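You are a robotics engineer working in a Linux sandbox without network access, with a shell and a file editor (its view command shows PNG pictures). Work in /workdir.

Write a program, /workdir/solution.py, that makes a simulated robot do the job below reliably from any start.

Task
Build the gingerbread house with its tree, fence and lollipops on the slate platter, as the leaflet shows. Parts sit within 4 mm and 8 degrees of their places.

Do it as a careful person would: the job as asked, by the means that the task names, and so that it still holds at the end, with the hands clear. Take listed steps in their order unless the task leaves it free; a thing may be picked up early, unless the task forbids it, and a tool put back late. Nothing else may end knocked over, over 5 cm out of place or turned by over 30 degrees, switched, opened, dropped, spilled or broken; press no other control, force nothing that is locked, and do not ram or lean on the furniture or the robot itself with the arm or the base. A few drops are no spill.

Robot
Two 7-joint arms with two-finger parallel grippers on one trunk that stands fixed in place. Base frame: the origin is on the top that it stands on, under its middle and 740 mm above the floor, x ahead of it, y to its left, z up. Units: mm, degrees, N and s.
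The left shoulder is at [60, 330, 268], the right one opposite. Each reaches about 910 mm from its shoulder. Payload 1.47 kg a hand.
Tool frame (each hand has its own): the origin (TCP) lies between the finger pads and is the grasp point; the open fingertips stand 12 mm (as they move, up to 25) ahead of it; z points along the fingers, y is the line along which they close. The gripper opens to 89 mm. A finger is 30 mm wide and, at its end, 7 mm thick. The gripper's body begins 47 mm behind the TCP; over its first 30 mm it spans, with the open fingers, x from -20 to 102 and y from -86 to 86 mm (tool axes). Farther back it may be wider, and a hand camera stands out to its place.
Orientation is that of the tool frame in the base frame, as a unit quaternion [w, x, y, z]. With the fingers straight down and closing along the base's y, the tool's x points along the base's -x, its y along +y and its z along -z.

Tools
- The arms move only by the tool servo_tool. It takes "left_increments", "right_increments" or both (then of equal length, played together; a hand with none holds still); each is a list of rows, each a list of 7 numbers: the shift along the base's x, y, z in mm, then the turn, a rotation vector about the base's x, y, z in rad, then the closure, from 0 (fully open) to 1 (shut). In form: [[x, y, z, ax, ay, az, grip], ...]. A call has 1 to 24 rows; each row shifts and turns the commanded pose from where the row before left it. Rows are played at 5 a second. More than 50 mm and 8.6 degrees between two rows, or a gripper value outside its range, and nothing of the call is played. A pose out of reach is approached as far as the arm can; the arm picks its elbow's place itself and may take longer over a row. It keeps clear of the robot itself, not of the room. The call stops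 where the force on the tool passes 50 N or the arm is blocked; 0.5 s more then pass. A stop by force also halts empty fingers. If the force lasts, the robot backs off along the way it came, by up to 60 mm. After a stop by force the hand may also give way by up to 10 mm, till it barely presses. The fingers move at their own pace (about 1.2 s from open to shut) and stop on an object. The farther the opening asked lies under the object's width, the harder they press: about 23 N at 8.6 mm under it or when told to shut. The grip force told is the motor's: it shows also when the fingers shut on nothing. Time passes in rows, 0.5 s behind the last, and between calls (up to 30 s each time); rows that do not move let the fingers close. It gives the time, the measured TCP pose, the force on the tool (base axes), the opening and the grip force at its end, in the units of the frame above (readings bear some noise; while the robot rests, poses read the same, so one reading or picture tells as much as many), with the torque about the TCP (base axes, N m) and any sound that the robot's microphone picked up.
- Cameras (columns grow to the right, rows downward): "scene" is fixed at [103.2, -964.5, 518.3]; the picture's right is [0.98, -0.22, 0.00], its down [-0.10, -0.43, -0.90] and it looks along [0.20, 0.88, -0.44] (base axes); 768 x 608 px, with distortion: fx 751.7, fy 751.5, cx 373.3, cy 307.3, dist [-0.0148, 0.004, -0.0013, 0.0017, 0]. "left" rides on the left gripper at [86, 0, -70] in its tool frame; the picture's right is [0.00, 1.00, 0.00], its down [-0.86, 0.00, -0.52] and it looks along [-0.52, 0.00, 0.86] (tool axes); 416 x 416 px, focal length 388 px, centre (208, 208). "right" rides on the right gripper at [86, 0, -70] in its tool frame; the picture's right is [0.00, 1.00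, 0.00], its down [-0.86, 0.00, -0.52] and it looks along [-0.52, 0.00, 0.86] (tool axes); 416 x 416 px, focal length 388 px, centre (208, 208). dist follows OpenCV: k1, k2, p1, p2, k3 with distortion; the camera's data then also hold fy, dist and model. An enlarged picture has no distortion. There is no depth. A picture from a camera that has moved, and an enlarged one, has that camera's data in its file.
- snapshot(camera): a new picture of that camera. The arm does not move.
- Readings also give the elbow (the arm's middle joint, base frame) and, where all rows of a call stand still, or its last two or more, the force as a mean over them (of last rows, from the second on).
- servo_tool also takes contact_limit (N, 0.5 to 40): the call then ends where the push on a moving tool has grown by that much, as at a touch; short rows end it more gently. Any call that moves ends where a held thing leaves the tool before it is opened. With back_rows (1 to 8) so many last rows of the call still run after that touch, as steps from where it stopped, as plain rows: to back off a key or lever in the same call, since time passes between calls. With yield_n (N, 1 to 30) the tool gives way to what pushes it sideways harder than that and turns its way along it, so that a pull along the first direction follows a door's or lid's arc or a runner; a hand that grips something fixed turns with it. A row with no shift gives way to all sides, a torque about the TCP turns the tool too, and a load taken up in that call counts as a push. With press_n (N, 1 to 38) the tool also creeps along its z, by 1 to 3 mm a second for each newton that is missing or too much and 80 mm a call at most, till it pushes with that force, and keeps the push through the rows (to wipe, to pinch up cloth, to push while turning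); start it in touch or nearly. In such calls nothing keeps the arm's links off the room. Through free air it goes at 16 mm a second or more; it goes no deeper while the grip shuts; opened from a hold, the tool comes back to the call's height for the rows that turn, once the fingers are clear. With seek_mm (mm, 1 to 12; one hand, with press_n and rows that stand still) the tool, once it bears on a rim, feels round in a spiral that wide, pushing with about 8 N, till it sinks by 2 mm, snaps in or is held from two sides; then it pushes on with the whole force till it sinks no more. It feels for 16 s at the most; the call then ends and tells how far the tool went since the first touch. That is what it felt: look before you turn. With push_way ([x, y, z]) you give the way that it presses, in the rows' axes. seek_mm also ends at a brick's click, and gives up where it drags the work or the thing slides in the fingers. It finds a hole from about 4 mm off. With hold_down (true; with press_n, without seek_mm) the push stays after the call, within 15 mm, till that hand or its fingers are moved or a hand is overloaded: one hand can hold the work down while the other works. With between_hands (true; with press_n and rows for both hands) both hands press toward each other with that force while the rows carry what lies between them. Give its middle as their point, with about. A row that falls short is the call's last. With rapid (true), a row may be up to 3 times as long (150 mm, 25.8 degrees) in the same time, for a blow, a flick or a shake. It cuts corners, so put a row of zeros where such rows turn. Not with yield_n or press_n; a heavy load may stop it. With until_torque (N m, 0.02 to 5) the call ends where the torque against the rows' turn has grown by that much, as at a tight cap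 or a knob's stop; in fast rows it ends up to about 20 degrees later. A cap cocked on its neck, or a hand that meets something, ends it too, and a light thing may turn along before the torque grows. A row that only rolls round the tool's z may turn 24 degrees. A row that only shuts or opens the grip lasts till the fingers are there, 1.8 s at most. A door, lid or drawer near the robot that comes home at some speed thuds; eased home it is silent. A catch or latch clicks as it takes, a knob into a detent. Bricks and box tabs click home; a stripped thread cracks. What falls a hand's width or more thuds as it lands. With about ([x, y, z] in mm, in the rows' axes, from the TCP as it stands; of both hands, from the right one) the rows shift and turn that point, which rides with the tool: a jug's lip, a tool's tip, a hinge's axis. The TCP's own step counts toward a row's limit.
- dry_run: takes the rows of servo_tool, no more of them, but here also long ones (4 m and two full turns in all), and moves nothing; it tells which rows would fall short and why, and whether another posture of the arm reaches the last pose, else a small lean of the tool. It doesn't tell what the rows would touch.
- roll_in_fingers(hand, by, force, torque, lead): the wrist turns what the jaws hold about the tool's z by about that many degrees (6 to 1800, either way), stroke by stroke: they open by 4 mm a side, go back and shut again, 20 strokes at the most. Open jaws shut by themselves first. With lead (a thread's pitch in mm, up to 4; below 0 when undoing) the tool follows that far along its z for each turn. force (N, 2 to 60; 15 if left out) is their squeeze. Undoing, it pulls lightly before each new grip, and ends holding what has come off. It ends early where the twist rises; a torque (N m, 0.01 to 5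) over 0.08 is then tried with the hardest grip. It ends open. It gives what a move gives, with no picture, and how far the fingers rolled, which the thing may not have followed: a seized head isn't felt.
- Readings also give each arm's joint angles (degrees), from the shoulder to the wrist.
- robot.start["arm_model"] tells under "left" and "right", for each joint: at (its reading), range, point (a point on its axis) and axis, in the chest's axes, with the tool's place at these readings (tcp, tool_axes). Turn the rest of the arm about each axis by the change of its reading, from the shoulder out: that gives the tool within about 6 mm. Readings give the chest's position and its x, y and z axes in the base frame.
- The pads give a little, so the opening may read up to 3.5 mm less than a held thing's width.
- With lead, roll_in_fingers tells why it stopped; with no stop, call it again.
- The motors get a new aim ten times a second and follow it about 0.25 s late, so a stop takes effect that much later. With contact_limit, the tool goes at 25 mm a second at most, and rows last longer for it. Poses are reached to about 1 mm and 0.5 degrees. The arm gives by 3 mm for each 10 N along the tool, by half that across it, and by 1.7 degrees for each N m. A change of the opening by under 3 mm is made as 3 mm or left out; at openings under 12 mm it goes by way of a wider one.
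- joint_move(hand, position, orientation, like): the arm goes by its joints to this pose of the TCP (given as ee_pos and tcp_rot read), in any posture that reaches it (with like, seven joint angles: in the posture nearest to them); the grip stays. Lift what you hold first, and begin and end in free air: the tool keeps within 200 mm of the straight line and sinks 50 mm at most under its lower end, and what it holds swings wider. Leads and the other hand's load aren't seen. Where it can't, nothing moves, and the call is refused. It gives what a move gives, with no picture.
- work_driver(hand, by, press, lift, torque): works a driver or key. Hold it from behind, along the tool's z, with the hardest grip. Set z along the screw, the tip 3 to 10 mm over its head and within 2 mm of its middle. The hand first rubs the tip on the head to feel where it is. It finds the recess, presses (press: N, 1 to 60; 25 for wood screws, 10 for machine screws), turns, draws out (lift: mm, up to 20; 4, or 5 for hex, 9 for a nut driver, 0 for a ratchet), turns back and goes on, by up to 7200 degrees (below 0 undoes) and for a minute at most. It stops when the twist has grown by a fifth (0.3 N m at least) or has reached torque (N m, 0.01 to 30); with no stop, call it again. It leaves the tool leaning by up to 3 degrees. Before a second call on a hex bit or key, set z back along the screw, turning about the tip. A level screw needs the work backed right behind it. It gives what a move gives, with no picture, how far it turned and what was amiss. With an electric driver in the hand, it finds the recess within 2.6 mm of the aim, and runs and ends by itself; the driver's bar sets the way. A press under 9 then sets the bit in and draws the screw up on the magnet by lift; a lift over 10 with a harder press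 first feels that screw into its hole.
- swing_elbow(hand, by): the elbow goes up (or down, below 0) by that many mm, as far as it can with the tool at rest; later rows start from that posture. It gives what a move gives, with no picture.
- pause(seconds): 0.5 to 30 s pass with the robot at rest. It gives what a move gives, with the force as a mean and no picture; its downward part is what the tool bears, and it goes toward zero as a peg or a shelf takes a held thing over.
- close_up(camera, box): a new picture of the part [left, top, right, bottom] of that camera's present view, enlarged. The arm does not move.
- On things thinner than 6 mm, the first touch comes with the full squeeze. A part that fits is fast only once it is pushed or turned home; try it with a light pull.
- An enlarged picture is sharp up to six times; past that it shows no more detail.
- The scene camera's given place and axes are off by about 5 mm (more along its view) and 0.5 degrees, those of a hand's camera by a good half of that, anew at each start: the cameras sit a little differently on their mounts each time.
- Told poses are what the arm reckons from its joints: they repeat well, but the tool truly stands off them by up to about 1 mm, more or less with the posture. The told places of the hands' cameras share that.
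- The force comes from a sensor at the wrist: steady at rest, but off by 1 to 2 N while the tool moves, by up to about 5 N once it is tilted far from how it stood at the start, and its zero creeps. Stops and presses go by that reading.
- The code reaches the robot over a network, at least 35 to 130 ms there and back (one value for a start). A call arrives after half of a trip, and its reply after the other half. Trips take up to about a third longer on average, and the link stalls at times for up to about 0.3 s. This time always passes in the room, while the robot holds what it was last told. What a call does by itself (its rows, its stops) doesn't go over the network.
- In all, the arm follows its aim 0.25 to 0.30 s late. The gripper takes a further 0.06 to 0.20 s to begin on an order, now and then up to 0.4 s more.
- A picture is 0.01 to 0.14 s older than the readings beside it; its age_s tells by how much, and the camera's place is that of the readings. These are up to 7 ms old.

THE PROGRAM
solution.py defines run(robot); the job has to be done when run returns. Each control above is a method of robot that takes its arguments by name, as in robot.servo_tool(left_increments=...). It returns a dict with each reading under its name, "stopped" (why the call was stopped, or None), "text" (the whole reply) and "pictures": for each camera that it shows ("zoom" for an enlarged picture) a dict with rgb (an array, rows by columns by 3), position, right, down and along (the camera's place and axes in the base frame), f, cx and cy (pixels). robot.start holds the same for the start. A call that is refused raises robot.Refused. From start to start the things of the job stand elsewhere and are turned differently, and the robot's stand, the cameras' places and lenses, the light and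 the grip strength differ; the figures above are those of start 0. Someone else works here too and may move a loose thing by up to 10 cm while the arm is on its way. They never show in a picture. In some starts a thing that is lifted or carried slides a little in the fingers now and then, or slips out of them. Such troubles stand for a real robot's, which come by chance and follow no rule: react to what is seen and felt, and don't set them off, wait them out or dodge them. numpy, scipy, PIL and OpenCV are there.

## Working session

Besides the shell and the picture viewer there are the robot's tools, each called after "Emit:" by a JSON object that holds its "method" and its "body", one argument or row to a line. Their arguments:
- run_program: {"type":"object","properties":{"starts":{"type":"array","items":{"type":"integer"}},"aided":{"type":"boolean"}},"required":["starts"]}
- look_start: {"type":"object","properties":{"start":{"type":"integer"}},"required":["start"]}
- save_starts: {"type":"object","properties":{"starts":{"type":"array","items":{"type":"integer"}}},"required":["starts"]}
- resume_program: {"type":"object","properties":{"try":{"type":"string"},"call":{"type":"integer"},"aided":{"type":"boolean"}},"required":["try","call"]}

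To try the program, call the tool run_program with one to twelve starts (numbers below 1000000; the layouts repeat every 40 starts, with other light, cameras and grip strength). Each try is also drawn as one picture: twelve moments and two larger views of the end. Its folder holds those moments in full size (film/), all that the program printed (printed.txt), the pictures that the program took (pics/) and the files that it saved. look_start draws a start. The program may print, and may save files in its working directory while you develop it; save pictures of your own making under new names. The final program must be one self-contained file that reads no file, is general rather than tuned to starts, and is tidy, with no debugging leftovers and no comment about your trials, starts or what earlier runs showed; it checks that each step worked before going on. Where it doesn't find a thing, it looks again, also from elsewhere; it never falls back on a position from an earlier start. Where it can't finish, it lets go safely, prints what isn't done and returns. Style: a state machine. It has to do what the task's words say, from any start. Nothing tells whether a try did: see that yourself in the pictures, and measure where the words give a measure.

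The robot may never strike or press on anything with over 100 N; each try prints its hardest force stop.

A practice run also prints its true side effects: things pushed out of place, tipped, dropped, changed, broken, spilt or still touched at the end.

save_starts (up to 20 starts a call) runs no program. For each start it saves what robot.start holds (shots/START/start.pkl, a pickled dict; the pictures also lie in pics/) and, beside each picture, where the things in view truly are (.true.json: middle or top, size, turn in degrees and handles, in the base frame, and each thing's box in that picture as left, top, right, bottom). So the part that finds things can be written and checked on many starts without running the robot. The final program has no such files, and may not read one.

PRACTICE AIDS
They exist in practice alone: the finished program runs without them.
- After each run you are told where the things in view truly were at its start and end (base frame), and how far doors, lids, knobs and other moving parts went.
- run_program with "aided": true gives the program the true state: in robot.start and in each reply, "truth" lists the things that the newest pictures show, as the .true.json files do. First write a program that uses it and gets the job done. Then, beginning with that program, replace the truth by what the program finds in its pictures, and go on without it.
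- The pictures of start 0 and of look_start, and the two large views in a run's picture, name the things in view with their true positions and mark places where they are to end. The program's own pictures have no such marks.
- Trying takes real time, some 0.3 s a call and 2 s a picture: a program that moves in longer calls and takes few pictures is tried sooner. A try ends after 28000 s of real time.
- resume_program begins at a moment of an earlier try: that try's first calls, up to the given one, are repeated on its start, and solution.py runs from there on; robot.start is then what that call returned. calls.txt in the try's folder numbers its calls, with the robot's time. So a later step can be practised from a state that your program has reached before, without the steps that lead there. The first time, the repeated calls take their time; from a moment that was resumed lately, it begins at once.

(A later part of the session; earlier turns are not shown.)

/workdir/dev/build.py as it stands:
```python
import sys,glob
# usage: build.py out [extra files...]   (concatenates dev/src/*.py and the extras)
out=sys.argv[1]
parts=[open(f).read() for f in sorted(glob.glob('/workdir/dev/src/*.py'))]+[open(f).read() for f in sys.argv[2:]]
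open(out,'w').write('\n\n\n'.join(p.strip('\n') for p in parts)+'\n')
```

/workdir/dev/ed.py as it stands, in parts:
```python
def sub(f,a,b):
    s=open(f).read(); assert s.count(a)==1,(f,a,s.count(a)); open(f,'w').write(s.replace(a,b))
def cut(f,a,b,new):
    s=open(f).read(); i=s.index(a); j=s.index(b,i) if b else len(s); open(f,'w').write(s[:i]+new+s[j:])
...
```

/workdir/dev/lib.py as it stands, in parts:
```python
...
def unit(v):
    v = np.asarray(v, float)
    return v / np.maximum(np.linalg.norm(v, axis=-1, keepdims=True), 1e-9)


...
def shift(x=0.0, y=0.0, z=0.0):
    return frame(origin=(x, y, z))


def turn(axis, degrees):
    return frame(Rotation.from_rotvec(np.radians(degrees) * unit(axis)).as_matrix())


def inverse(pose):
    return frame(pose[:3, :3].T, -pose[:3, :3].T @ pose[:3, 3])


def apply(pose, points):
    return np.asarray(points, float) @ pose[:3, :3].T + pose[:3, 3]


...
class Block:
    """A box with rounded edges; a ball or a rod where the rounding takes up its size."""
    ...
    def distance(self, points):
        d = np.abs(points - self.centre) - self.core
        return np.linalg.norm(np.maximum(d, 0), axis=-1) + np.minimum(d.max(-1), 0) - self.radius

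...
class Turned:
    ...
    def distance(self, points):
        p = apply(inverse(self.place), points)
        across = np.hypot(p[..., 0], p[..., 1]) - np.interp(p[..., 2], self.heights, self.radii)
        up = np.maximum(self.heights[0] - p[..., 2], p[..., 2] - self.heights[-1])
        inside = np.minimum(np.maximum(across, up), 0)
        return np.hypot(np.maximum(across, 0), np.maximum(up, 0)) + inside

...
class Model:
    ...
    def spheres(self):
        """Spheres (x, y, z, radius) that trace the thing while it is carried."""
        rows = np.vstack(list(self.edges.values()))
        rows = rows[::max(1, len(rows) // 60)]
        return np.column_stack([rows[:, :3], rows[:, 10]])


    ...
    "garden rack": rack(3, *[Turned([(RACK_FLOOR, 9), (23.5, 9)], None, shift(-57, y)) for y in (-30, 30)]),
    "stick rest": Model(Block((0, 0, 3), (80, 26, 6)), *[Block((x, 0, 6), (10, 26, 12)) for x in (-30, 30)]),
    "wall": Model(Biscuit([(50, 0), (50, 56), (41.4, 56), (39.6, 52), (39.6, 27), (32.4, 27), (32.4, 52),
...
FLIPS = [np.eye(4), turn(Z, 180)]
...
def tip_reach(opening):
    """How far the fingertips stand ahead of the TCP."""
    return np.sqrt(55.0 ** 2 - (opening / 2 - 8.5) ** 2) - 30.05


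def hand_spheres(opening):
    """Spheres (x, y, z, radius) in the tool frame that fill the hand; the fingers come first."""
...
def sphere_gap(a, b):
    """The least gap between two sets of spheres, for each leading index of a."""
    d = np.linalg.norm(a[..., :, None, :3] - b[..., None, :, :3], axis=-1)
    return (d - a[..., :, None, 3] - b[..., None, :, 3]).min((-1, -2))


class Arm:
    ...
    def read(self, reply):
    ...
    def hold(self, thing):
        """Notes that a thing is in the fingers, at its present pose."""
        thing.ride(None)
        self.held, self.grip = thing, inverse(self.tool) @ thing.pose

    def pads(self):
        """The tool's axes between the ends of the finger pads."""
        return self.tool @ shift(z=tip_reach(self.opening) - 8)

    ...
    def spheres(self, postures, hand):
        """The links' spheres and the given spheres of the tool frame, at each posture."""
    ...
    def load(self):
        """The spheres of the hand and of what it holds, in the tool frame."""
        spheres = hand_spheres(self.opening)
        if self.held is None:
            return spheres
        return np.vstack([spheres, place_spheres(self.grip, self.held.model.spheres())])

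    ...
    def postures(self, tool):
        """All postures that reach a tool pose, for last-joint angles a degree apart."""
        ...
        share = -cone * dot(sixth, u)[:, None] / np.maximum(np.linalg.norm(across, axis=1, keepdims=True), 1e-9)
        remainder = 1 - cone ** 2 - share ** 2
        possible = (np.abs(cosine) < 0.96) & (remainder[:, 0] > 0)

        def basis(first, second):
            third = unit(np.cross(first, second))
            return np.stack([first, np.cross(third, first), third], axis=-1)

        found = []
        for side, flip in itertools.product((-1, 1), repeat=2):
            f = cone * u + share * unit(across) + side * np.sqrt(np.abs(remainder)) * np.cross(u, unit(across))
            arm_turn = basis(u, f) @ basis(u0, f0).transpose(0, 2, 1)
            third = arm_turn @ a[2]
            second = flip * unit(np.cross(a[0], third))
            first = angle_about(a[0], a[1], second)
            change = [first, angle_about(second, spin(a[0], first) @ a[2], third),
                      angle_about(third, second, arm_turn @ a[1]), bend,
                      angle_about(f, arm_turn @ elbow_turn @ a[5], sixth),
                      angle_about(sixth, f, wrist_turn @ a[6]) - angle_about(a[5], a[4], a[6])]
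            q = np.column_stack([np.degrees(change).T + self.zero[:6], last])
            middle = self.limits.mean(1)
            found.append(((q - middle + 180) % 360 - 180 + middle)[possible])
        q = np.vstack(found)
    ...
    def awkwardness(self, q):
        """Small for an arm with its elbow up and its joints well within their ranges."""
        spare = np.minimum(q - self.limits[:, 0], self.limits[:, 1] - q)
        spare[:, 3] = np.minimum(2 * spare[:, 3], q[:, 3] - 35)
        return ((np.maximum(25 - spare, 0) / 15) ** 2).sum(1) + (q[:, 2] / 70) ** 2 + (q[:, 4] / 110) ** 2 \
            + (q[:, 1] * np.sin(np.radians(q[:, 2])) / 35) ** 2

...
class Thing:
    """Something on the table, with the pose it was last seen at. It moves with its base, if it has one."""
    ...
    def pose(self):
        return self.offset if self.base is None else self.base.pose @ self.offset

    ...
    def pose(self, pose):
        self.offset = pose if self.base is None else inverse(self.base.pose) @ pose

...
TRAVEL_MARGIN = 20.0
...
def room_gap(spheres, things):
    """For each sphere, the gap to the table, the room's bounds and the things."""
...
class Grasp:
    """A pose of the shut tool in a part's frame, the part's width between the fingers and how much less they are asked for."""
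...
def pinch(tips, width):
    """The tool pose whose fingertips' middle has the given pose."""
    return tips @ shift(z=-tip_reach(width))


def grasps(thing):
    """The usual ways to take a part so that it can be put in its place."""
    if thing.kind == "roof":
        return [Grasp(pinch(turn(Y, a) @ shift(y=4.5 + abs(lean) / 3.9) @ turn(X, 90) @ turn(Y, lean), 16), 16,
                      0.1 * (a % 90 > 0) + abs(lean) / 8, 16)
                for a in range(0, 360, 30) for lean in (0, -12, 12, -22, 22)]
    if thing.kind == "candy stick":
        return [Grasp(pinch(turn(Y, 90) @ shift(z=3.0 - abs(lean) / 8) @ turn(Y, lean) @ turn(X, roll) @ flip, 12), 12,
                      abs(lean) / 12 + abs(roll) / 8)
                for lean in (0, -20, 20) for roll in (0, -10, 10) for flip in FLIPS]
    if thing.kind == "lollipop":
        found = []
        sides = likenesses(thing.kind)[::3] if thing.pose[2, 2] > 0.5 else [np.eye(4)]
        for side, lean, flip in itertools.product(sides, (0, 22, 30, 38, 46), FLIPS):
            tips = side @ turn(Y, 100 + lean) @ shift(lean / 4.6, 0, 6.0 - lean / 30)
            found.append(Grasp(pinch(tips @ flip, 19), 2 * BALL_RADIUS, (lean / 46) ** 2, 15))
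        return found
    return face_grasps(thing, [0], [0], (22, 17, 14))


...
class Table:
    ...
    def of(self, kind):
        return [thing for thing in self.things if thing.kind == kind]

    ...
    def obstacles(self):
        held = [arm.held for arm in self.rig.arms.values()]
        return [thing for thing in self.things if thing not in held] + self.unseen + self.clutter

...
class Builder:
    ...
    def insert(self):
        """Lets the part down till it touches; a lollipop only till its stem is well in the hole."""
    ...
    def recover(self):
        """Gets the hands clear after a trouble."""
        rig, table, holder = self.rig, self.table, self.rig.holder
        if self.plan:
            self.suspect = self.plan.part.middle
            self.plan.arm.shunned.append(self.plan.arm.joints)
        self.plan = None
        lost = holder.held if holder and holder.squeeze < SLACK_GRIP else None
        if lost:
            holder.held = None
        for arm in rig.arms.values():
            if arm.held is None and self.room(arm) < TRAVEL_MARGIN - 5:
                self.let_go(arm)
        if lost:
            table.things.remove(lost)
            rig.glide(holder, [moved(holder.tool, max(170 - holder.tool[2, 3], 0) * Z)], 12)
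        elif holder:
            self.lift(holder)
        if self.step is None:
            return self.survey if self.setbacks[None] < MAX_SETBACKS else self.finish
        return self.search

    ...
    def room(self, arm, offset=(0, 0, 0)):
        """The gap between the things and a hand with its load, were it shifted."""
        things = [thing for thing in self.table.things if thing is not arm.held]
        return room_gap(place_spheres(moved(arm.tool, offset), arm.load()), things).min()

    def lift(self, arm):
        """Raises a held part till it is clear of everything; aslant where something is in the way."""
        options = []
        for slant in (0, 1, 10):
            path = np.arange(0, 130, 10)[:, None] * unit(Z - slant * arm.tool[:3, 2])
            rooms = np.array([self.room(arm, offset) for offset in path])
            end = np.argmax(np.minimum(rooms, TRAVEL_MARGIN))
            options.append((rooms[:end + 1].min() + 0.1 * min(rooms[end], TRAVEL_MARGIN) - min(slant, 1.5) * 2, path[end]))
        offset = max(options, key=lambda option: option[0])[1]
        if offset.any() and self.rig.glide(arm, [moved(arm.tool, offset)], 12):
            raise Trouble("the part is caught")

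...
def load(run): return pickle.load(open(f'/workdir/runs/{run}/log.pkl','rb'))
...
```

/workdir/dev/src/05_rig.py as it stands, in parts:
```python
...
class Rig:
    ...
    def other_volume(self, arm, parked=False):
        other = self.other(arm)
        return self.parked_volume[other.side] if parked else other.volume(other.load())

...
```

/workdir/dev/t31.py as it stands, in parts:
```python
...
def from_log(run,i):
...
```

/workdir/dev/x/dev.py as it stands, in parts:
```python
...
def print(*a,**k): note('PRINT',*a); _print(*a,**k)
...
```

```bash
cd /workdir/dev; cat > t75.py <<'E'
from t31 import *
np.set_printoptions(precision=1,suppress=True,linewidth=200)
B,D=from_log('050_start102',68); T=B.table; rig=B.rig; things=T.obstacles(); part=T.of('candy stick')[0]
known=[t for t in things if t.kind!='clutter']
def parts(arm,q,load,things,others):
    body,hand=arm.spheres(q,load)
    links=room_gap(body[:,2:],things).min(1)-10
    root=np.concatenate([np.tile(arm.column,(len(q),1,1)),body[:,:4]],axis=1)
    return np.column_stack([links,sphere_gap(hand,root)-26,sphere_gap(body[:,10:],root)-31,sphere_gap(hand,others)-45,sphere_gap(body,others)-45])
for lean in (0,-20,20,-35,35):
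  for roll in (0,-10,10,-18,18):
    for fi,flip in enumerate(FLIPS):
        g=Grasp(pinch(turn(Y, 90) @ shift(z=3.0 - abs(lean) / 8) @ turn(Y, lean) @ turn(X, roll) @ flip, 12), 12)
        tool=part.pose@g.tool
        s=''
        for a in rig.arms.values():
            q=a.postures(tool)
            if not len(q): s+=' none'; continue
            aw=a.awkwardness(q); k=aw<9
            if not k.any(): s+=f' awk {aw.min():.1f} {q[aw.argmin()]}'; continue
            p=parts(a,q[k],hand_spheres(24),known,rig.other_volume(a,True)); i=p.min(1).argmax()
            s+=f' {a.side} {p[i]} aw {aw[k][i]:.1f}'
        print(lean,roll,fi,s)
E
python3 t75.py; cat src/05_rig.py
```

```text
0 0 0  left [ 55.7 421.8 268.  -21.5 -49.3] aw 2.3 none
0 0 1  left [ 89.  435.4 270.7 -21.5 -27.4] aw 7.7 none
0 -10 0  left [ 67.9 405.6 265.7 -64.7 -59.8] aw 6.7 none
0 -10 1  left [ 67.7 432.7 265.7 -64.7 -59.9] aw 5.2 none
0 10 0  left [ 27.6 415.  274.2  -8.   -7.9] aw 3.7 awk 10.1 [-135.7   87.2   97.9  177.9  -74.4   93.9  -40. ]
0 10 1  left [ 78.8 436.9 275.4  -8.    5.4] aw 8.2 awk 10.0 [-135.7   87.1   97.9  177.9  -74.3   93.9  140. ]
0 -18 0  left [ 45.5 408.1 262.5 -98.8 -80.2] aw 8.6 none
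0 -18 1  left [ 30.7 425.  257.9 -98.8 -98.5] aw 0.2 none
0 18 0  none right [ 53.1  23.   12.6 471.9 367. ] aw 1.4
0 18 1  none right [ 53.2  23.   12.6 509.  367. ] aw 1.4
-20 0 0  left [ 33.2 381.1 231.  -15.5 -15.3] aw 0.3 none
-20 0 1  left [ 33.1 381.1 231.  -15.5 -15.4] aw 0.3 none
-20 -10 0  left [107.4 382.2 233.8 -44.6  22. ] aw 8.7 none
-20 -10 1  left [107.4 382.2 233.8 -44.6  21.9] aw 8.6 none
-20 10 0  left [ 38.4 396.7 240.6  -2.   -0.7] aw 0.1 right [ 54.8  17.    5.9 435.6 434.2] aw 1.8
-20 10 1  left [ 76.  402.5 247.2  -2.   63.6] aw 8.9 right [ 54.9  17.    6.  435.6 434.2] aw 1.8
-20 -18 0  left [ 87.1 379.1 230.1 -70.1   6.9] aw 9.0 none
-20 -18 1  left [ 87.  379.  230.1 -70.1   6.8] aw 9.0 none
-20 18 0  left [ 34.3 412.5 252.6   9.8  10.1] aw 0.6 right [ 77.8  28.8  28.9 456.5 428.3] aw 0.3
-20 18 1  left [ 34.3 412.6 252.6   9.8  10. ] aw 0.6 right [ 77.8  28.8  28.9 456.5 428.3] aw 0.3
20 0 0  none none
20 0 1  none none
20 -10 0  none none
20 -10 1  none none
20 10 0  none right [ 39.8  12.5 -13.7 495.4 295.3] aw 2.6
20 10 1  none right [ 39.7  12.5 -13.7 540.5 295.2] aw 2.6
20 -18 0  none none
20 -18 1  none none
20 18 0  none right [ 86.9  24.5  26.4 500.7 384.2] aw 0.5
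20 18 1  none right [ 86.9  24.5  26.4 546.5 384.2] aw 0.5
-35 0 0  left [ 77.5 351.3 222.   -7.3 101. ] aw 8.9 right [ 83.5  11.7  12.  356.9 384.6] aw 1.3
-35 0 1  left [ 77.5 351.3 221.9  -7.3 100.9] aw 8.7 right [ 83.6  11.7  12.1 356.9 384.6] aw 1.6
-35 -10 0  left [ 96.1 344.  215.6 -21.6  82.1] aw 8.9 right [138.6  -2.6 -32.  340.4 402. ] aw 8.4
-35 -10 1  left [ 96.  344.  215.6 -21.6  82. ] aw 8.9 right [139.4  -2.6 -32.5 340.4 401.6] aw 8.6
-35 10 0  left [ 60.2 360.1 227.5   6.2   7. ] aw 0.5 right [ 88.7  25.2  26.4 381.9 379.8] aw 0.4
-35 10 1  left [ 60.2 360.1 227.5   6.2   6.9] aw 0.5 right [ 88.7  25.2  26.4 381.9 379.8] aw 0.4
-35 -18 0  left [ 72.9 342.4 211.8 -31.8  55.5] aw 8.7 none
-35 -18 1  left [ 72.8 342.3 211.8 -31.8  55.4] aw 8.7 none
-35 18 0  left [ 17.9 384.9 236.5  17.7  32.4] aw 3.0 right [110.9  36.7  55.8 406.6 394.9] aw 0.2
-35 18 1  left [ 18.  384.9 236.5  17.7  32.3] aw 3.0 right [110.8  36.7  55.9 406.6 394.8] aw 0.2
35 0 0  none right [100.9   4.3  -3.6 519.6 363.5] aw 3.0
35 0 1  none right [100.8   4.3  -3.7 566.2 363.4] aw 2.0
35 -10 0  none none
35 -10 1  none none
35 10 0  none right [108.8  18.1  29.4 525.6 419.2] aw 0.4
35 10 1  none right [108.8  18.1  29.4 572.5 419.2] aw 0.4
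35 -18 0  none none
35 -18 1  none none
35 18 0  none right [125.5  29.9  50.5 529.7 441.8] aw 0.1
35 18 1  none right [125.5  29.9  50.5 573.9 441.8] aw 0.1
# ----------------------------------------------------------------------------- motion


class Trouble(Exception):
    """A step did not work."""


class NoWay(Trouble):
    """An arm can't get where it is to go."""


PARKED = {"left": shift(360, 380, 400) @ turn(Z, 170) @ POINTING_DOWN,
          "right": shift(300, -520, 400) @ turn(Z, 170) @ POINTING_DOWN}
SLACK_GRIP = 1.0    # a lesser squeeze means that the fingers are empty
MAX_ROWS = 24


def increment(start, end, count=1):
    """The shift and turn of each of so many rows that lead from one pose to another."""
    return (np.concatenate([(end - start)[:3, 3], rotation_vector(start, end)]) / count).tolist()


class Rig:
    """The robot's controls, with the state of both arms kept up to date."""

    def __init__(self, robot):
        self.robot = robot
        self.arms = {side: Arm(robot.start, side) for side in ("left", "right")}
        self.parking, self.parked_volume = {}, {}
        for side, arm in self.arms.items():
            options = arm.postures(PARKED[side])
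            self.parking[side] = options[np.argmin(arm.awkwardness(options))]
            self.parked_volume[side] = arm.volume(hand_spheres(FULL_OPENING), self.parking[side])

    @property
    def holder(self):
        """The arm that holds a part, or None."""
        return next((arm for arm in self.arms.values() if arm.held is not None), None)

    def other(self, arm):
        return self.arms["left" if arm.side == "right" else "right"]

    def other_volume(self, arm, parked=False):
        other = self.other(arm)
        return self.parked_volume[other.side] if parked else other.volume(other.load())

    def call(self, control, **arguments):
        try:
            reply = getattr(self.robot, control)(**arguments)
        except self.robot.Refused as refusal:
            raise NoWay(f"{control} was refused: {refusal}")
        for arm in self.arms.values():
            arm.read(reply)
        if self.holder and self.holder.squeeze < SLACK_GRIP:
            raise Trouble("the part has left the fingers")
        return reply["stopped"]

    def rest(self, seconds=0.8):
        self.call("pause", seconds=seconds)

    def jaws(self, arm, opening):
        arm.closure = float(np.clip(1 - opening / FULL_OPENING, 0, 1))
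        self.call("servo_tool", **{arm.side + "_increments": [[0, 0, 0, 0, 0, 0, arm.closure]]})

    def glide(self, arm, tools, pace=25.0, **options):
        """Straight moves through tool poses, at most pace mm a row. Tells why it stopped, or None."""
        rows = []
        for a, b in zip([arm.tool, *tools], tools):
            distance, angle = gap(a, b)
            count = int(np.ceil(max(distance / pace, angle / 7.5, 1)))
            rows += [increment(a, b, count) + [arm.closure]] * count
        for first in range(0, len(rows), MAX_ROWS):
            stopped = self.call("servo_tool", **{arm.side + "_increments": rows[first:first + MAX_ROWS]}, **options)
            if stopped:
                return stopped
        return None

    def move(self, arm, tools, pace=25.0):
        """Like glide, through free air."""
        stopped = self.glide(arm, tools, pace)
        if stopped or gap(arm.tool, tools[-1])[0] > 6:
            raise Trouble(f"the {arm.side} arm fell short: {stopped}")

    def swing(self, arm, posture):
        """A move by the joints, in halves where the tool would stray far from a straight line."""
        tips = np.array([arm.tool_at(q)[:3, 3] for q in np.linspace(arm.joints, posture, 9)])
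        astray = np.linalg.norm(tips - np.linspace(tips[0], tips[-1], 9), axis=1).max()
        if astray > 120 or tips[:, 2].min() < min(tips[0, 2], tips[-1, 2]) - 25:
            self.swing(arm, (arm.joints + posture) / 2)
        tool = arm.tool_at(posture)
        x, y, z, w = Rotation.from_matrix(tool[:3, :3]).as_quat().tolist()
        stopped = self.call("joint_move", hand=arm.side, position=tool[:3, 3].tolist(),
                            orientation=[w, x, y, z], like=posture.tolist())
        if stopped:
            raise Trouble(f"the {arm.side} arm was stopped: {stopped}")

    def travel(self, arm, posture, things):
        """Brings an arm to a posture, clear of everything."""
        for detour in range(4):
            route = plan_route(arm, posture, things, self.other_volume(arm), detour)
            if route is None:
                break
            try:
                for stop in route:
                    if arm.astray(stop) > 4:
                        self.swing(arm, stop)
                    if arm.astray(stop) > 45:
                        raise NoWay("the arm chose another posture")
                return
            except NoWay:
                continue
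        arm.shunned.append(posture)
        raise NoWay(f"no free way for the {arm.side} arm")

    def can_follow(self, arm, tools):
        """Whether the robot tells that the arm gets through the tool poses."""
        stops = [arm.tool, *tools[::-1][::len(tools) // MAX_ROWS + 1][::-1]]
        rows = [increment(a, b) + [arm.closure] for a, b in zip(stops, stops[1:])]
        try:
            return "fall short" not in self.robot.dry_run(**{arm.side + "_increments": rows})["text"]
        except self.robot.Refused:
            return False

    def carry(self, arm, posture, things):
        """Like travel, but where it can, slowly and low: the parts are brittle and lightly held."""
        situation = arm, posture, things, self.other_volume(arm)
        routes = itertools.chain(itertools.islice(plan_low_routes(*situation), 4), plan_high_routes(*situation))
        tools = next((tools for tools in routes if self.can_follow(arm, tools)), None)
        self.move(arm, tools or [moved(arm.tool, 50 * Z)], 20)
        if not tools or arm.astray(posture) > 70:
            self.travel(arm, posture, things)

    def park(self, arm, things):
        """Takes an arm out of the way; the other one goes first where it bars the way."""
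        other = self.other(arm)
        if arm.astray(self.parking[arm.side]) > 45:
            try:
                self.travel(arm, self.parking[arm.side], things)
            except NoWay:
                self.travel(other, self.parking[other.side], things)
                self.travel(arm, self.parking[arm.side], things)
```

```bash
cd /workdir/dev; cat x/dev.py; cat t73.py; cat ed.py; cat mk.sh; cat t57.py
```

```text
import pickle, time, sys
class Rec:
    def __init__(s,robot): s._r=robot; s.start=robot.start; s.Refused=robot.Refused; s.calls=[]; s.last=None; s.time=0
    def __getattr__(s,n):
        f=getattr(s._r,n)
        def g(**a):
            try: r=f(**a)
            except s.Refused as e: s.calls.append((n,a,str(e))); note('REFUSED',n,str(e)[:150]); raise
            s.calls.append((n,a,{k:v for k,v in r.items() if k not in('pictures','truth')})); s.last=r; s.time=r.get('time',s.time)
            if r.get('stopped') and 'contact_limit' not in a: note('STOPPED',n,r['stopped'][:150])
            return r
        return g
LOG=[]; FITS=[]; NOTES=[]; B=None
def note(*a): NOTES.append('%4d %4.0f '%(len(B.rig.robot.calls),B.rig.robot.time)+' '.join(str(x) for x in a))
_print=print
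def print(*a,**k): note('PRINT',*a); _print(*a,**k)
np.set_printoptions(precision=1,suppress=True,linewidth=200)
def clutter_points(T):
    if not T.clutter: return None
    f=T.clutter[0].model.solids[0].footprint
    return np.insert(f.low+f.cell*np.argwhere(f.field<0)[:,::-1],2,0,axis=1)
def clutter_from(pts):
    if pts is None: return []
    m=np.zeros((123,67),np.uint8); c=np.round((pts[:,:2]-(90,-640))/8).astype(int); m[c[:,1],c[:,0]]=1
    _,pa=cv2.connectedComponents(m); m[np.bincount(pa.ravel())[pa]>500]=0
    return [Thing('clutter',np.eye(4),model=Model(Clutter(Footprint(m,np.array([90,-640]),8))))]
_picture=Table.picture
def picture(s,arm,*a,**k):
    v=_picture(s,arm,*a,**k); r=s.rig.robot.last; A=s.rig.arms
    v.i=len(LOG)
    LOG.append(dict(name=B.state+' '+(B.step.name if B.step else ''),side=arm.side,picture=next(iter(r['pictures'].values())),truth=r.get('truth'),call=len(s.rig.robot.calls),
        tools={k:a.tool for k,a in A.items()},joints={k:a.joints for k,a in A.items()},openings={k:a.opening for k,a in A.items()},corr={k:a.correction for k,a in A.items()},cast={k:a.cast for k,a in A.items()},
        clutter=clutter_points(s),things=[(t.kind,t.pose.copy(),t.step and t.step.name) for t in s.things],held={k:(None if a.held is None else s.things.index(a.held),a.grip) for k,a in A.items()}))
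    return v
Table.picture=picture
_fit=Fit.__init__
def fit_init(s,views,doubts,things,*a,**k):
    before=[t.pose for t in doubts]; _fit(s,views,doubts,things,*a,**k)
    fn=sys._getframe(1).f_code.co_name
    if fn in('settle','best_fit','find_fallen'): s.before=before; return
    logfit(s,before)
def logfit(s,before,tag=''):
    views,doubts=s.views,s.doubts
    FITS.append(dict(state=B.state,views=[v.i for v in views],poses=[v.pose for v in views],things=[(t.kind,t.pose.copy()) for t in s.things],n=len(doubts),before=before,match=list(s.match.values())))
    out=[]
    for t,b in zip(doubts,before):
        ax=doubts[t].axes
        out.append('%s m%.2f/%d %s %s'%(t.kind[:7],s.match[t],s.seen[t],(t.middle-Thing(t.kind,b).middle)@ax,np.degrees(rotation_vector(b,t.pose))@ax) if t.kind!='platter' else 'P m%.2f/%d %s'%(s.match[t],s.seen[t],(t.pose-b)[:2,3]))
    note('   fit#%d'%(len(FITS)-1),[v.i for v in views][-4:],' | '.join(out),tag)
Fit.__init__=fit_init
_bf=best_fit
def best_fit(views,doubts,things,part,guesses):
    before=[t.pose for t in doubts]; f=_bf(views,doubts,things,part,guesses)
    if B.state not in('search','inspect','survey') or f.seen[part]>40 and (f.match[part]<0.5 or B.state=='inspect'): logfit(f,before,'misfit %.1f %.1f'%misfit(part,B.goal(part.step)) if part.step else '')
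    return f
_as=aim_stem
def aim_stem(views,l,ways,things,*a):
    b=l.pose[:3,2].copy(); r=_as(views,l,ways,things,*a)
    if len(ways)<900: note('   stem margin %.1f turned %.1f'%(r,angle_between(b,l.pose[:3,2])))
    return r
_ff=find_fallen
def find_fallen(views,kind,known,region):
    t0=time.process_time(); m,p=_ff(views,kind,known,region)
    FITS.append(dict(state='fallen',kind=kind,region=region,views=[v.i for v in views],poses=[v.pose for v in views],things=[(t.kind,t.pose.copy()) for t in ([p] if p else [])+known],n=int(p is not None)))
    note('   fallen#%d'%(len(FITS)-1),kind,p and (p.middle,p.pose[:3,1],p.pose[:3,2]),'m%.2f cpu %.0f'%(m,time.process_time()-t0)); return m,p
def wrap(name):
    f=getattr(Builder,name)
    def g(s):
        s.state=name; t0=time.process_time(); plan=s.plan
        if name in('approach',): note('==',s.step.name,s.plan.arm.side,'cost %.1f'%s.plan.cost,'width %.0f'%s.plan.grasp.width,'HANDOVER' if s.plan.then else '' if s.plan.landing.ghost.base else 'RELAY')
        try: return f(s)
        except Trouble: raise
        except Exception:
            import traceback; note('BUG',traceback.format_exc()); _print('BUG'); raise
        finally:
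            x=''
            if s.plan and name in('pick','hand_over','insert'): a=s.plan.arm; x='open %.1f squeeze %.1f'%(a.opening,a.squeeze)
            if plan and name in('insert','check'): x+=' misfit %.1f %.1f'%misfit(plan.part,plan.landing.ghost.pose)
            if plan and name=='check' and plan.part.kind=='lollipop': x+=' TRUE tilt %s'%[t['tilt'] for t in LOG[-1]['truth'] or [] if 'lolli' in t['name']]
            dt=time.process_time()-t0
            if x or dt>8: note(name,x,'cpu %.0f'%dt)
    g.__name__=name
    setattr(Builder,name,g)
for n in [n for n,f in vars(Builder).items() if callable(f) and f.__code__.co_argcount==1 and n not in('run','measure','undone','review','plan_step','candidates','blocker','in_the_way')]: wrap(n)
_carry=Rig.carry; _move=Rig.move; DROPS=globals().get('DROPS',{})
def carry(s,arm,posture,things):
    t0=time.process_time(); s.route=None; s.carrying=True
    try: _carry(s,arm,posture,things)
    finally: s.carrying=False
    if s.route is None: note('   HIGH CARRY')
def move(s,arm,tools,*a,**k):
    if getattr(s,'carrying',0):
        s.route=tools; sp=arm.held.model.spheres()
        f=[lowest(place_spheres(t@arm.grip,sp)) for t in tools]
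        share=DROPS.pop(B.step.name,None)
        if share is not None:
            n=int(share*len(tools))+1; _move(s,arm,tools[:n],*a,**k); note('   INJECTED DROP at',arm.held.middle,'fall %.0f'%f[n-1]); s.jaws(arm,arm.opening+10)
        _move(s,arm,tools,*a,**k)
        note('   low carry n %d fall mean %.0f max %.0f astray %.0f'%(len(tools),np.mean(f),max(f),arm.astray(B.plan.place_posture)))
    else: _move(s,arm,tools,*a,**k)
Rig.carry=carry; Rig.move=move
def restore_builder(B,l):
    T=B.table; T.things=[Thing(k,p) for k,p,s in l['things']]; T.unseen=[]
    T.clutter=clutter_from(l.get('clutter'))
    for t,(k,p,s) in zip(T.things,l['things']):
        t.step=next((x for x in STEPS if x.name==s),None)
        if t.step: t.ride(T.platter)
        elif k in KIT:
            for rk in PACKING:
                if k in PACKING[rk] and T.of(rk) and np.linalg.norm((p-T.of(rk)[0].pose)[:2,3])<65 and p[2,2]>0.9 and abs(p[2,3]-8)<2: t.ride(T.of(rk)[0])
    for s,a in B.rig.arms.items():
        a.correction,a.calibrated=l['corr'][s],True; a.cast=l['cast'][s] if 'cast' in l else old_cast(B,s); a.closure=1-a.opening/89
        if l['held'][s][0] is not None:
            a.held,a.grip=T.things[l['held'][s][0]],l['held'][s][1]; a.held.ride(None); a.held.pose=a.tool@a.grip; a.closure=1-(a.opening-1.3)/89
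    for a in B.rig.arms.values(): a.floor=66
    B.step=next((x for x in STEPS if l['name'].endswith(x.name)),None)
def old_cast(B,side):
    vs=[View(l['picture'],B.rig.arms[side],B.rig.arms.values()) for l in B.D['log'][:6] if l['side']==side]
    return colour_cast(vs)
def truth(name):
    return [t for t in B.rig.robot.last.get('truth') or [] if name in t['name']]
def run(robot):
    global B
    global RESUME
    if 'RESUMES' in globals(): RESUME=RESUMES[min(RESUMES,key=lambda t:abs(t-robot.start['time']))]
    if 'RESUME' in globals():
        D=pickle.load(open('/workdir/runs/%s/log.pkl'%RESUME[0],'rb')); robot.start={**D['start'],**robot.start}
    robot=Rec(robot); B=Builder(robot); B.state=''
    if 'RESUME' in globals(): B.D=D; restore_builder(B,D['log'][RESUME[1]])
    try: experiment(B) if 'experiment' in globals() else B.run()
    finally:
        open('notes.txt','w').write('\n'.join(NOTES)+'\n')
        pickle.dump(dict(start=robot.start,log=LOG,fits=FITS,calls=robot.calls),open('log.pkl','wb'))
_review=Builder.review
def review(s):
    _review(s); tr=[l for l in LOG[-8:] if l['truth']]
    seen={}
    for l in tr:
        for t in l['truth']:
            if 'centre' in t and any(w in t['name'] for w in ('wall','gable','roof','stick','tree','fence','lolli')) and 'holder' not in t['name'] and 'rest' not in t['name']: seen[(t['name'],tuple(np.round(np.array(t['centre'])/3)))]=t
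    for t in seen.values():
        d=min([np.linalg.norm(p.middle-t['centre']) for p in s.table.things if p.kind in KIT and p.kind.split()[-1][:4] in t['name']] or [999])
        if d>(9 if 'roof' in t['name'] or 'lolli' in t['name'] else 4): note('   TRUTH off %.0f'%d,t['name'],t['centre'],'tilt',t.get('tilt'))
Builder.review=review
from t31 import *
np.set_printoptions(precision=1,suppress=True,linewidth=200)
run,a,b,idx=sys.argv[1],*map(int,sys.argv[2:5]); B,D=from_log(run,idx)
built=[t for t in B.table.things if t.step or t.kind in sys.argv[5:]]
for k in range(a,b):
    n,arg,r=D['calls'][k]
    if isinstance(r,str) or 'left_ee_pos' not in r or n=='pause': continue
    side=arg.get('hand') or ('left' if 'left_increments' in arg else 'right'); arm=B.rig.arms[side]; q0=arm.joints; t0=arm.tool
    for x in B.rig.arms.values(): x.read(r)
    if n=='joint_move': tools=[arm.tool_at(q) for q in np.linspace(q0,arm.joints,25)]
    else:
        tools=[t0]
        for row in arg[side+'_increments']: tools.append(frame(Rotation.from_rotvec(row[3:6]).as_matrix()@tools[-1][:3,:3],tools[-1][:3,3]+row[:3]))
        if r['stopped']: tools=[t0,arm.tool]
    hs=hand_spheres(arm.opening); S=np.array([place_spheres(t,hs) for t in tools])
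    g=np.array([t.distance(S[...,:3])-S[...,3] for t in built]); i,j,s=np.unravel_index(g.argmin(),g.shape)
    print(k,n[:5],side,arm.tool[:3,3],'z',arm.tool[:3,2],'x',arm.tool[:3,0],'F',r[side+'_contact_force'],'gap %.1f'%g.min(),built[i].kind,'at',j,'sph',s,(r['stopped'] or '')[:30])
def sub(f,a,b):
    s=open(f).read(); assert s.count(a)==1,(f,a,s.count(a)); open(f,'w').write(s.replace(a,b))
def cut(f,a,b,new):
    s=open(f).read(); i=s.index(a); j=s.index(b,i) if b else len(s); open(f,'w').write(s[:i]+new+s[j:])
import glob
G,P,A,S,R,V,F,N,L,T,M=sorted(glob.glob('/workdir/dev/src/*.py')); DEV='/workdir/dev/x/dev.py'
cd /workdir; python3 dev/build.py dev/lib.py dev/x/truth.py dev/x/viz.py; python3 dev/build.py solution.py dev/x/dev.py $@; python3 -m py_compile solution.py && python3 -m pyflakes solution.py 2>/dev/null | head
from t55 import *
import re
for run in sys.argv[1:]:
    D=load(run); old=[l.split() for l in open('/workdir/runs/%s/notes.txt'%run) if ' == ' in l]
    for o in old:
        call=int(o[0]); i=min(i for i,l in enumerate(D['log']) if l['call']>call)
        B,_=from_log(run,i)
        if not D['log'][i]['name'].startswith('approach'): continue
        new=describe(B); k=o.index('cost')
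        if new.split()[0]!=o[k-1] or abs(float(new.split()[2])-float(o[k+1]))>0.45: print(run,' '.join(o),'|',new)
```

```bash
cd /workdir/dev; cp -r src src_bak11; cat > e1.py <<'E'
from ed import *
sub(P,'''*[Block((x, 0, 6), (10, 26, 12)) for x in (-30, 30)]),''','''*[Block((x, y, 6), (10, 6.5, 12)) for x in (-30, 30) for y in (-9.75, 9.75)]),''')
cut(L,'''        return [Grasp(pinch(turn(Y, 90) @ shift(z=3.0 - abs(lean) / 8)''','''    if thing.kind == "lollipop":
        found = []''','''        found = []
        for lean, roll, flip in itertools.product((0, -20, 20, -35, 35), (0, -10, 10), FLIPS):
            depth = min(3.0, 5.4 - abs(lean) / 4 - abs(roll) / 4.4)    # the fingers' corners stay over the stick's rest
            tips = turn(Y, 90) @ turn(X, roll) @ shift(lean / 4, 0, depth) @ turn(Y, lean)
            found.append(Grasp(pinch(tips @ flip, 12), 12, abs(lean) / 12 + abs(roll) / 8))
        return found
''')
sub(M,'''if arm.held is None and self.room(arm) < TRAVEL_MARGIN - 5:''','''if arm.held is None and self.room(arm).min() < TRAVEL_MARGIN - 5:''')
sub(M,'''"""The gap between the things and a hand with its load, were it shifted."""''','''"""The gaps between the things and the spheres of a hand with its load, were it shifted."""''')
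sub(M,'''arm.load()), things).min()
''','''arm.load()), things)
''')
cut(M,'''            path = np.arange(0, 130, 10)''','''        offset = max(options''','''            path = np.arange(0, 125, 5)[:, None] * unit(Z - slant * arm.tool[:3, 2])
            rooms = np.array([self.room(arm, offset) for offset in path])
            freedom = np.minimum(rooms.min(1), TRAVEL_MARGIN)
            end = np.argmax(freedom)
            pinching = (np.minimum(rooms[0], 2) - rooms[:end + 1]).max()
            options.append((0.1 * freedom[end] - max(pinching, 0) - min(slant, 1.5) * 2, path[end]))
''')
E
python3 - <<'E'
import sys; sys.path.insert(0,'.'); exec(open('e1.py').read())
E
sh mk.sh; python3 t74.py | head -32; cat > t76.py <<'E'
from t31 import *
np.set_printoptions(precision=1,suppress=True,linewidth=200)
# contact geometry of the stick grasps: lowest finger corner under the axis, and the contact's span along the stick
part=Thing('candy stick',shift(0,0,12)@turn(Y,90))
for g in grasps(part)[::2]:
    t=part.pose@g.tool@shift(z=tip_reach(12))
    c=apply(t,[(x,y,0) for x in(-15,15) for y in(-13,-6,6,13)])
    xs=np.arange(-50,50,.5); p=apply(inverse(t),np.column_stack([xs,0*xs,0*xs+12])); ins=(np.abs(p[:,0])<15)&(p[:,2]<0)
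    print(round(g.cost,1),t[:3,2],'low %.1f'%c[:,2].min(),'span',xs[ins].min(),xs[ins].max())
E
python3 t76.py
```

```text
[ 201.4 -340.4   11.9] [-0.1 -1.   0. ] [ 201.4 -340.4    0. ]
0.0 [-0. -0. -1.] x [ 0.1  1.  -0. ] [ 3.2 29.5] [None, None] [2, 2]
0.0 [-0. -0. -1.] x [-0.1 -1.   0. ] [ 3.2 29.5] [None, None] [2, 2]
1.2 [ 0.2 -0.  -1. ] x [ 0.1  1.  -0. ] [ 0.7 29.5] [None, None] [2, 4]
1.2 [ 0.2 -0.  -1. ] x [-0.1 -1.   0. ] [ 0.7 29.5] [None, None] [2, 4]
1.2 [-0.2  0.  -1. ] x [ 0.1  1.  -0. ] [ 0.7 29.5] [None, None] [2, 4]
1.2 [-0.2  0.  -1. ] x [-0.1 -1.   0. ] [ 0.7 29.5] [None, None] [2, 4]
1.7 [-0.  -0.3 -0.9] x [ 0.1  0.9 -0.3] [ 1.7 27.3] [None, None] [1, 2]
1.7 [-0.  -0.3 -0.9] x [-0.1 -0.9  0.3] [ 1.7 27.3] [None, None] [1, 2]
2.9 [ 0.1 -0.4 -0.9] x [ 0.2  0.9 -0.3] [ 1.4 29.3] [None, None] [3, 4]
2.9 [ 0.1 -0.4 -0.9] x [-0.2 -0.9  0.3] [ 1.4 29.3] [None, None] [3, 3]
2.9 [-0.2 -0.3 -0.9] x [ 0.1  0.9 -0.3] [ 1.4 29.3] [None, None] [3, 3]
2.9 [-0.2 -0.3 -0.9] x [-0.1 -0.9  0.3] [ 1.4 29.3] [None, None] [3, 3]
1.7 [ 0.   0.3 -0.9] x [0.1 0.9 0.3] [ 1.7 27.3] [None, None] [1, 2]
1.7 [ 0.   0.3 -0.9] x [-0.1 -0.9 -0.3] [ 1.7 27.3] [None, None] [1, 2]
2.9 [ 0.2  0.3 -0.9] x [0.1 0.9 0.3] [ 1.4 29.3] [None, None] [3, 3]
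2.9 [ 0.2  0.3 -0.9] x [-0.1 -0.9 -0.3] [ 1.4 29.3] [None, None] [3, 3]
2.9 [-0.1  0.4 -0.9] x [0.2 0.9 0.3] [ 1.4 29.3] [None, None] [3, 3]
2.9 [-0.1  0.4 -0.9] x [-0.2 -0.9 -0.3] [ 1.4 29.3] [None, None] [3, 4]
2.9 [-0.1 -0.6 -0.8] x [ 0.1  0.8 -0.6] [ 2.3 22.5] [None, np.float64(3.6)] [1, 1]
2.9 [-0.1 -0.6 -0.8] x [-0.1 -0.8  0.6] [ 2.3 24.4] [None, np.float64(3.9)] [1, 1]
4.2 [ 0.1 -0.6 -0.8] x [ 0.2  0.8 -0.6] [ 2.  24.2] [None, None] [2, 3]
4.2 [ 0.1 -0.6 -0.8] x [-0.2 -0.8  0.6] [ 2.  25.4] [None, None] [2, 3]
4.2 [-0.2 -0.5 -0.8] x [ 0.   0.8 -0.6] [ 2.  24.2] [None, np.float64(1.5)] [3, 3]
4.2 [-0.2 -0.5 -0.8] x [-0.  -0.8  0.6] [ 2.  25.4] [None, np.float64(1.5)] [3, 3]
2.9 [ 0.1  0.6 -0.8] x [0.1 0.8 0.6] [ 2.3 24.4] [None, None] [1, 1]
2.9 [ 0.1  0.6 -0.8] x [-0.1 -0.8 -0.6] [ 2.3 21.6] [None, None] [1, 1]
4.2 [ 0.2  0.5 -0.8] x [0.  0.8 0.6] [ 2.  25.4] [None, None] [3, 3]
4.2 [ 0.2  0.5 -0.8] x [-0.  -0.8 -0.6] [ 2.  20.3] [None, None] [3, 3]
4.2 [-0.1  0.6 -0.8] x [0.2 0.8 0.6] [ 2.  25.4] [None, np.float64(2.4)] [2, 3]
4.2 [-0.1  0.6 -0.8] x [-0.2 -0.8 -0.6] [ 2.  24.2] [None, np.float64(2.4)] [2, 3]
[{'name': 'striped candy stick', 'centre': [215.0, -131.0, 12.0], 'size': [12.0, 100.0, 12.0], 'yaw': -21.0, 'tilt': 0, 'foot_top_z': [6.0, 18.0], 'box': [304, 353, 329, 399]}, {'name': 'stick rest', 'centre': [215.0, -131.0, 6.0], 'size': [80.0, 26.0, 12.0], 'yaw': -111.0, 'tilt': 0, 'foot_top_z': [0.0, 12.0], 'box': [301, 361, 333, 400]}]
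0.0 [ 0.  0. -1.] low 9.0 span -14.5 14.5
1.2 [ 0.   0.2 -1. ] low 6.8 span -14.5 14.5
1.2 [ 0.  -0.2 -1. ] low 6.8 span -14.5 14.5
1.7 [ 0.3  0.  -0.9] low 6.5 span -11.0 6.0
2.9 [ 0.3  0.2 -0.9] low 6.5 span -10.0 -0.5
2.9 [ 0.3 -0.2 -0.9] low 6.5 span -10.0 -0.5
1.7 [-0.3  0.  -0.9] low 6.5 span -6.0 11.0
2.9 [-0.3  0.2 -0.9] low 6.5 span 0.5 10.0
2.9 [-0.3 -0.2 -0.9] low 6.5 span 0.5 10.0
2.9 [ 0.6  0.  -0.8] low 6.7 span -7.0 3.5
4.2 [ 0.6  0.1 -0.8] low 6.8 span -5.5 0.5
4.2 [ 0.6 -0.1 -0.8] low 6.8 span -5.5 0.5
2.9 [-0.6  0.  -0.8] low 6.7 span -3.5 7.0
4.2 [-0.6  0.1 -0.8] low 6.8 span -0.5 5.5
4.2 [-0.6 -0.1 -0.8] low 6.8 span -0.5 5.5
```

```bash
cd /workdir/dev; sed -i 's|shift(lean / 4, 0, depth)|shift(9 * np.sign(lean), 0, depth)|' src/09_plan.py; sh mk.sh; python3 t76.py; cat t55.py; cat > t77.py <<'E'
from t31 import *
import glob,os
np.set_printoptions(precision=1,suppress=True,linewidth=200)
def choice(B,arm,new):
    options=[]
    for slant in (0,1,10):
        path=np.arange(0,125,5 if new else 10)[:,None]*unit(Z-slant*arm.tool[:3,2])
        rooms=np.array([B.room(arm,o) for o in path]); fr=np.minimum(rooms.min(1),TRAVEL_MARGIN); end=np.argmax(fr)
        if new: options.append(0.1*fr[end]-max((np.minimum(rooms[0],2)-rooms[:end+1]).max(),0)-min(slant,1.5)*2)
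        else: options.append(rooms[:end+1].min()+0.1*fr[end]-min(slant,1.5)*2)
    return np.array(options)
for run in sys.argv[1:]:
    D=load(run); L=D['log']
    for i,l in enumerate(L):
        if not l['name'].startswith(('approach','insert')): continue
        B,_=from_log(run,i); T=B.table
        if l['name'].startswith('approach'):
            arm=B.rig.arms[l['side']]
            k=next((k for k in range(l['call'],min(l['call']+7,len(D['calls']))) if not isinstance(D['calls'][k][2],str) and D['calls'][k][2].get(arm.side+'_finger_force',0)>1.5),None)
            if k is None: continue
            arm.read(D['calls'][k][2]); part=min(T.parts(),key=lambda p:p.distance(arm.pads()[None,:3,3])[0]); arm.hold(part)
        else:
            if L[i-1]['name']==l['name'] and L[i-1]['side']!=l['side']: continue
            side=next(s for s in l['held'] if l['held'][s][0] is not None); arm=B.rig.arms[side]; part=T.things[l['held'][side][0]]; arm.hold(part)
        a,b=choice(B,arm,0),choice(B,arm,1)
        if a.argmax()!=b.argmax() and arm.tool[2,2]>-0.995: print(run,i,l['name'],part.kind,arm.tool[:3,2],a,b)
E
time python3 t77.py 050_start96 050_start80 050_start102 049_start53
```

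```text
0.0 [ 0.  0. -1.] low 9.0 span -14.5 14.5
1.2 [ 0.   0.2 -1. ] low 6.8 span -14.5 14.5
1.2 [ 0.  -0.2 -1. ] low 6.8 span -14.5 14.5
1.7 [ 0.3  0.  -0.9] low 6.5 span -7.0 10.0
2.9 [ 0.3  0.2 -0.9] low 6.5 span -6.0 3.5
2.9 [ 0.3 -0.2 -0.9] low 6.5 span -6.0 3.5
1.7 [-0.3  0.  -0.9] low 6.5 span -10.0 7.0
2.9 [-0.3  0.2 -0.9] low 6.5 span -3.5 6.0
2.9 [-0.3 -0.2 -0.9] low 6.5 span -3.5 6.0
2.9 [ 0.6  0.  -0.8] low 6.7 span -6.5 4.0
4.2 [ 0.6  0.1 -0.8] low 6.8 span -5.0 0.5
4.2 [ 0.6 -0.1 -0.8] low 6.8 span -5.0 0.5
2.9 [-0.6  0.  -0.8] low 6.7 span -4.0 6.5
4.2 [-0.6  0.1 -0.8] low 6.8 span -0.5 5.0
4.2 [-0.6 -0.1 -0.8] low 6.8 span -0.5 5.0
from t50 import *
import sys
def describe(B):
    t0=time.process_time(); st=B.choose(); p=B.plan; dt=time.process_time()-t0
    if not p:
        out=st.__name__
        for part in B.candidates():
            n=plan_nudge(B.rig,part,B.table.obstacles(),B.table.inland,B.fumbled)
            out+=' '+(str((n[0].side,(n[3]-n[2])[:3,3].round())) if n else 'none')
        return out+' cpu %.0f'%dt
    return '%s cost %.1f w %.0f %s to %s cpu %.0f'%(p.arm.side,p.cost,p.grasp.width,'HANDOVER' if p.then else 'direct' if p.landing.ghost.base else 'RELAY',p.landing.ghost.middle.round(),dt)
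if __name__=='__main__':
  for a in sys.argv[1:]:
    run,fit,*n=a.split(':'); B,D,part=fallen_state(run,int(fit))
    B.fumbled=[part.middle]*int(n[0] if n else 0)
    print(a,part.kind,part.middle.round(),'->',describe(B))
    if B.plan: print('     tool z',(part.pose@B.plan.grasp.tool)[:3,2],'y',(part.pose@B.plan.grasp.tool)[:3,1])
050_start96 150 approach right lollipop lollipop [ 0.5 -0.  -0.9] [-3.7 -1.3 -2.3] [-6.3 -4.2 -1.7]
real	0m18.932s
user	0m17.464s
sys	0m1.681s
```

```bash
cd /workdir/dev; awk '$1>=545 && $1<=625' ../runs/050_start96/notes.txt | cut -c1-170; python3 - <<'E'
from t31 import *
D=load('050_start96')
print([(i,l['call'],l['name'],l['side']) for i,l in enumerate(D['log']) if 560<l['call']<615])
E
```

```text
 549  992    fit#73 [138, 139] P m0.91/348 [0.2 0.1] | lollipo m0.80/71 [ 2.3 -0.1 -1.5] [-0. -0. -0.] 
 549  992    stem margin 23.9 turned 0.7
 554  999    fit#74 [140, 141] P m0.88/314 [-0.2 -0.1] | lollipo m0.81/67 [ 0.7 -0.1 -0.8] [-0. -0. -0.] 
 554  999    stem margin 10.7 turned 4.1
 554  999 insert open 17.9 squeeze 2.2 misfit 2.9 4.3 cpu 1
 563 1009    fit#75 [142, 143] P m0.88/445 [ 0.6 -0.1] | lollipo m0.17/118 [ 3.4  3.7 -0.6] [-10.5  10.    0.4] 
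 567 1017    fit#76 [142, 143, 144] P m0.89/764 [ 0.9 -0.1] | lollipo m0.12/178 [ 3.6  3.7 -0.7] [-10.6  10.3   0.3] 
 571 1028    fit#77 [142, 143, 144, 145] P m0.91/1138 [ 0.9 -0.4] | lollipo m0.10/238 [ 0.6  3.2 -0.3] [-9.3  1.6 -0.8] 
 571 1028 check  misfit 0.0 0.0 TRUE tilt [] cpu 6
 571 1028 PRINT right lollipop: the part does not sit right
 587 1061    fit#78 [146, 147, 148, 149] P m0.86/1628 [ 1.8 -0.6] 
 587 1061    fit#79 [146, 147, 148, 149] wall ra m0.95/294 [ 1.2 -0.2  0. ] [-0.  0. -0.] 
 587 1061    fit#80 [146, 147, 148, 149] garden  m0.98/390 [ 1.8 -0.1  0. ] [ 0.1  0.  -0.1] 
 587 1061    fit#81 [146, 147, 148, 149] lollipo m0.15/238 [-3.2 -1.3 -0.3] [ 3.8 -9.1 -0.7] 
 587 1061    fallen#82 lollipop (array([ 308.3, -123.7,   19.3]), array([-0.9,  0.5,  0. ]), array([0.5, 0.8, 0.2])) m0.88 cpu 7
 587 1061 search  cpu 12
 587 1061 choose  cpu 26
 587 1061 == right lollipop left cost 6.3 width 19 RELAY
 595 1101    fit#83 [150] lollipo m0.77/75 [-2.8 -0.1 -0.1] [ 0.1 -0.1 -1. ] 
 598 1108 pick open 17.9 squeeze 3.2 cpu 0
 602 1118    low carry n 23 fall mean 34 max 109 astray 2
 606 1126 == right lollipop right cost 2.0 width 19 
 612 1136    fit#84 [151] lollipo m0.81/92 [-0.3  1.1  0. ] [-0.1 -0.1 -4.7] 
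 615 1143 pick open 18.3 squeeze 3.5 cpu 0
 619 1155    low carry n 22 fall mean 39 max 58 astray 20
 624 1161    fit#85 [152, 153] P m0.88/300 [-1.5  0.6] | lollipo m0.83/61 [-1.5 -0.4 -0.4] [-0.  0.  0.] 
 624 1161    stem margin 17.9 turned 1.1
[(142, 561, 'check right lollipop', 'right'), (143, 563, 'check right lollipop', 'left'), (144, 567, 'check right lollipop', 'right'), (145, 571, 'check right lollipop', 'right'), (146, 577, 'search right lollipop', 'right'), (147, 580, 'search right lollipop', 'right'), (148, 584, 'search right lollipop', 'right'), (149, 587, 'search right lollipop', 'right'), (150, 595, 'approach right lollipop', 'left'), (151, 612, 'approach right lollipop', 'right')]
```

```bash
cd /workdir/dev; sh mk.sh; cp -r src src_bak12; tail -5 ../solution.py
```

```text
            if 'centre' in t and any(w in t['name'] for w in ('wall','gable','roof','stick','tree','fence','lolli')) and 'holder' not in t['name'] and 'rest' not in t['name']: seen[(t['name'],tuple(np.round(np.array(t['centre'])/3)))]=t
    for t in seen.values():
        d=min([np.linalg.norm(p.middle-t['centre']) for p in s.table.things if p.kind in KIT and p.kind.split()[-1][:4] in t['name']] or [999])
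        if d>(9 if 'roof' in t['name'] or 'lolli' in t['name'] else 4): note('   TRUTH off %.0f'%d,t['name'],t['centre'],'tilt',t.get('tilt'))
Builder.review=review
```

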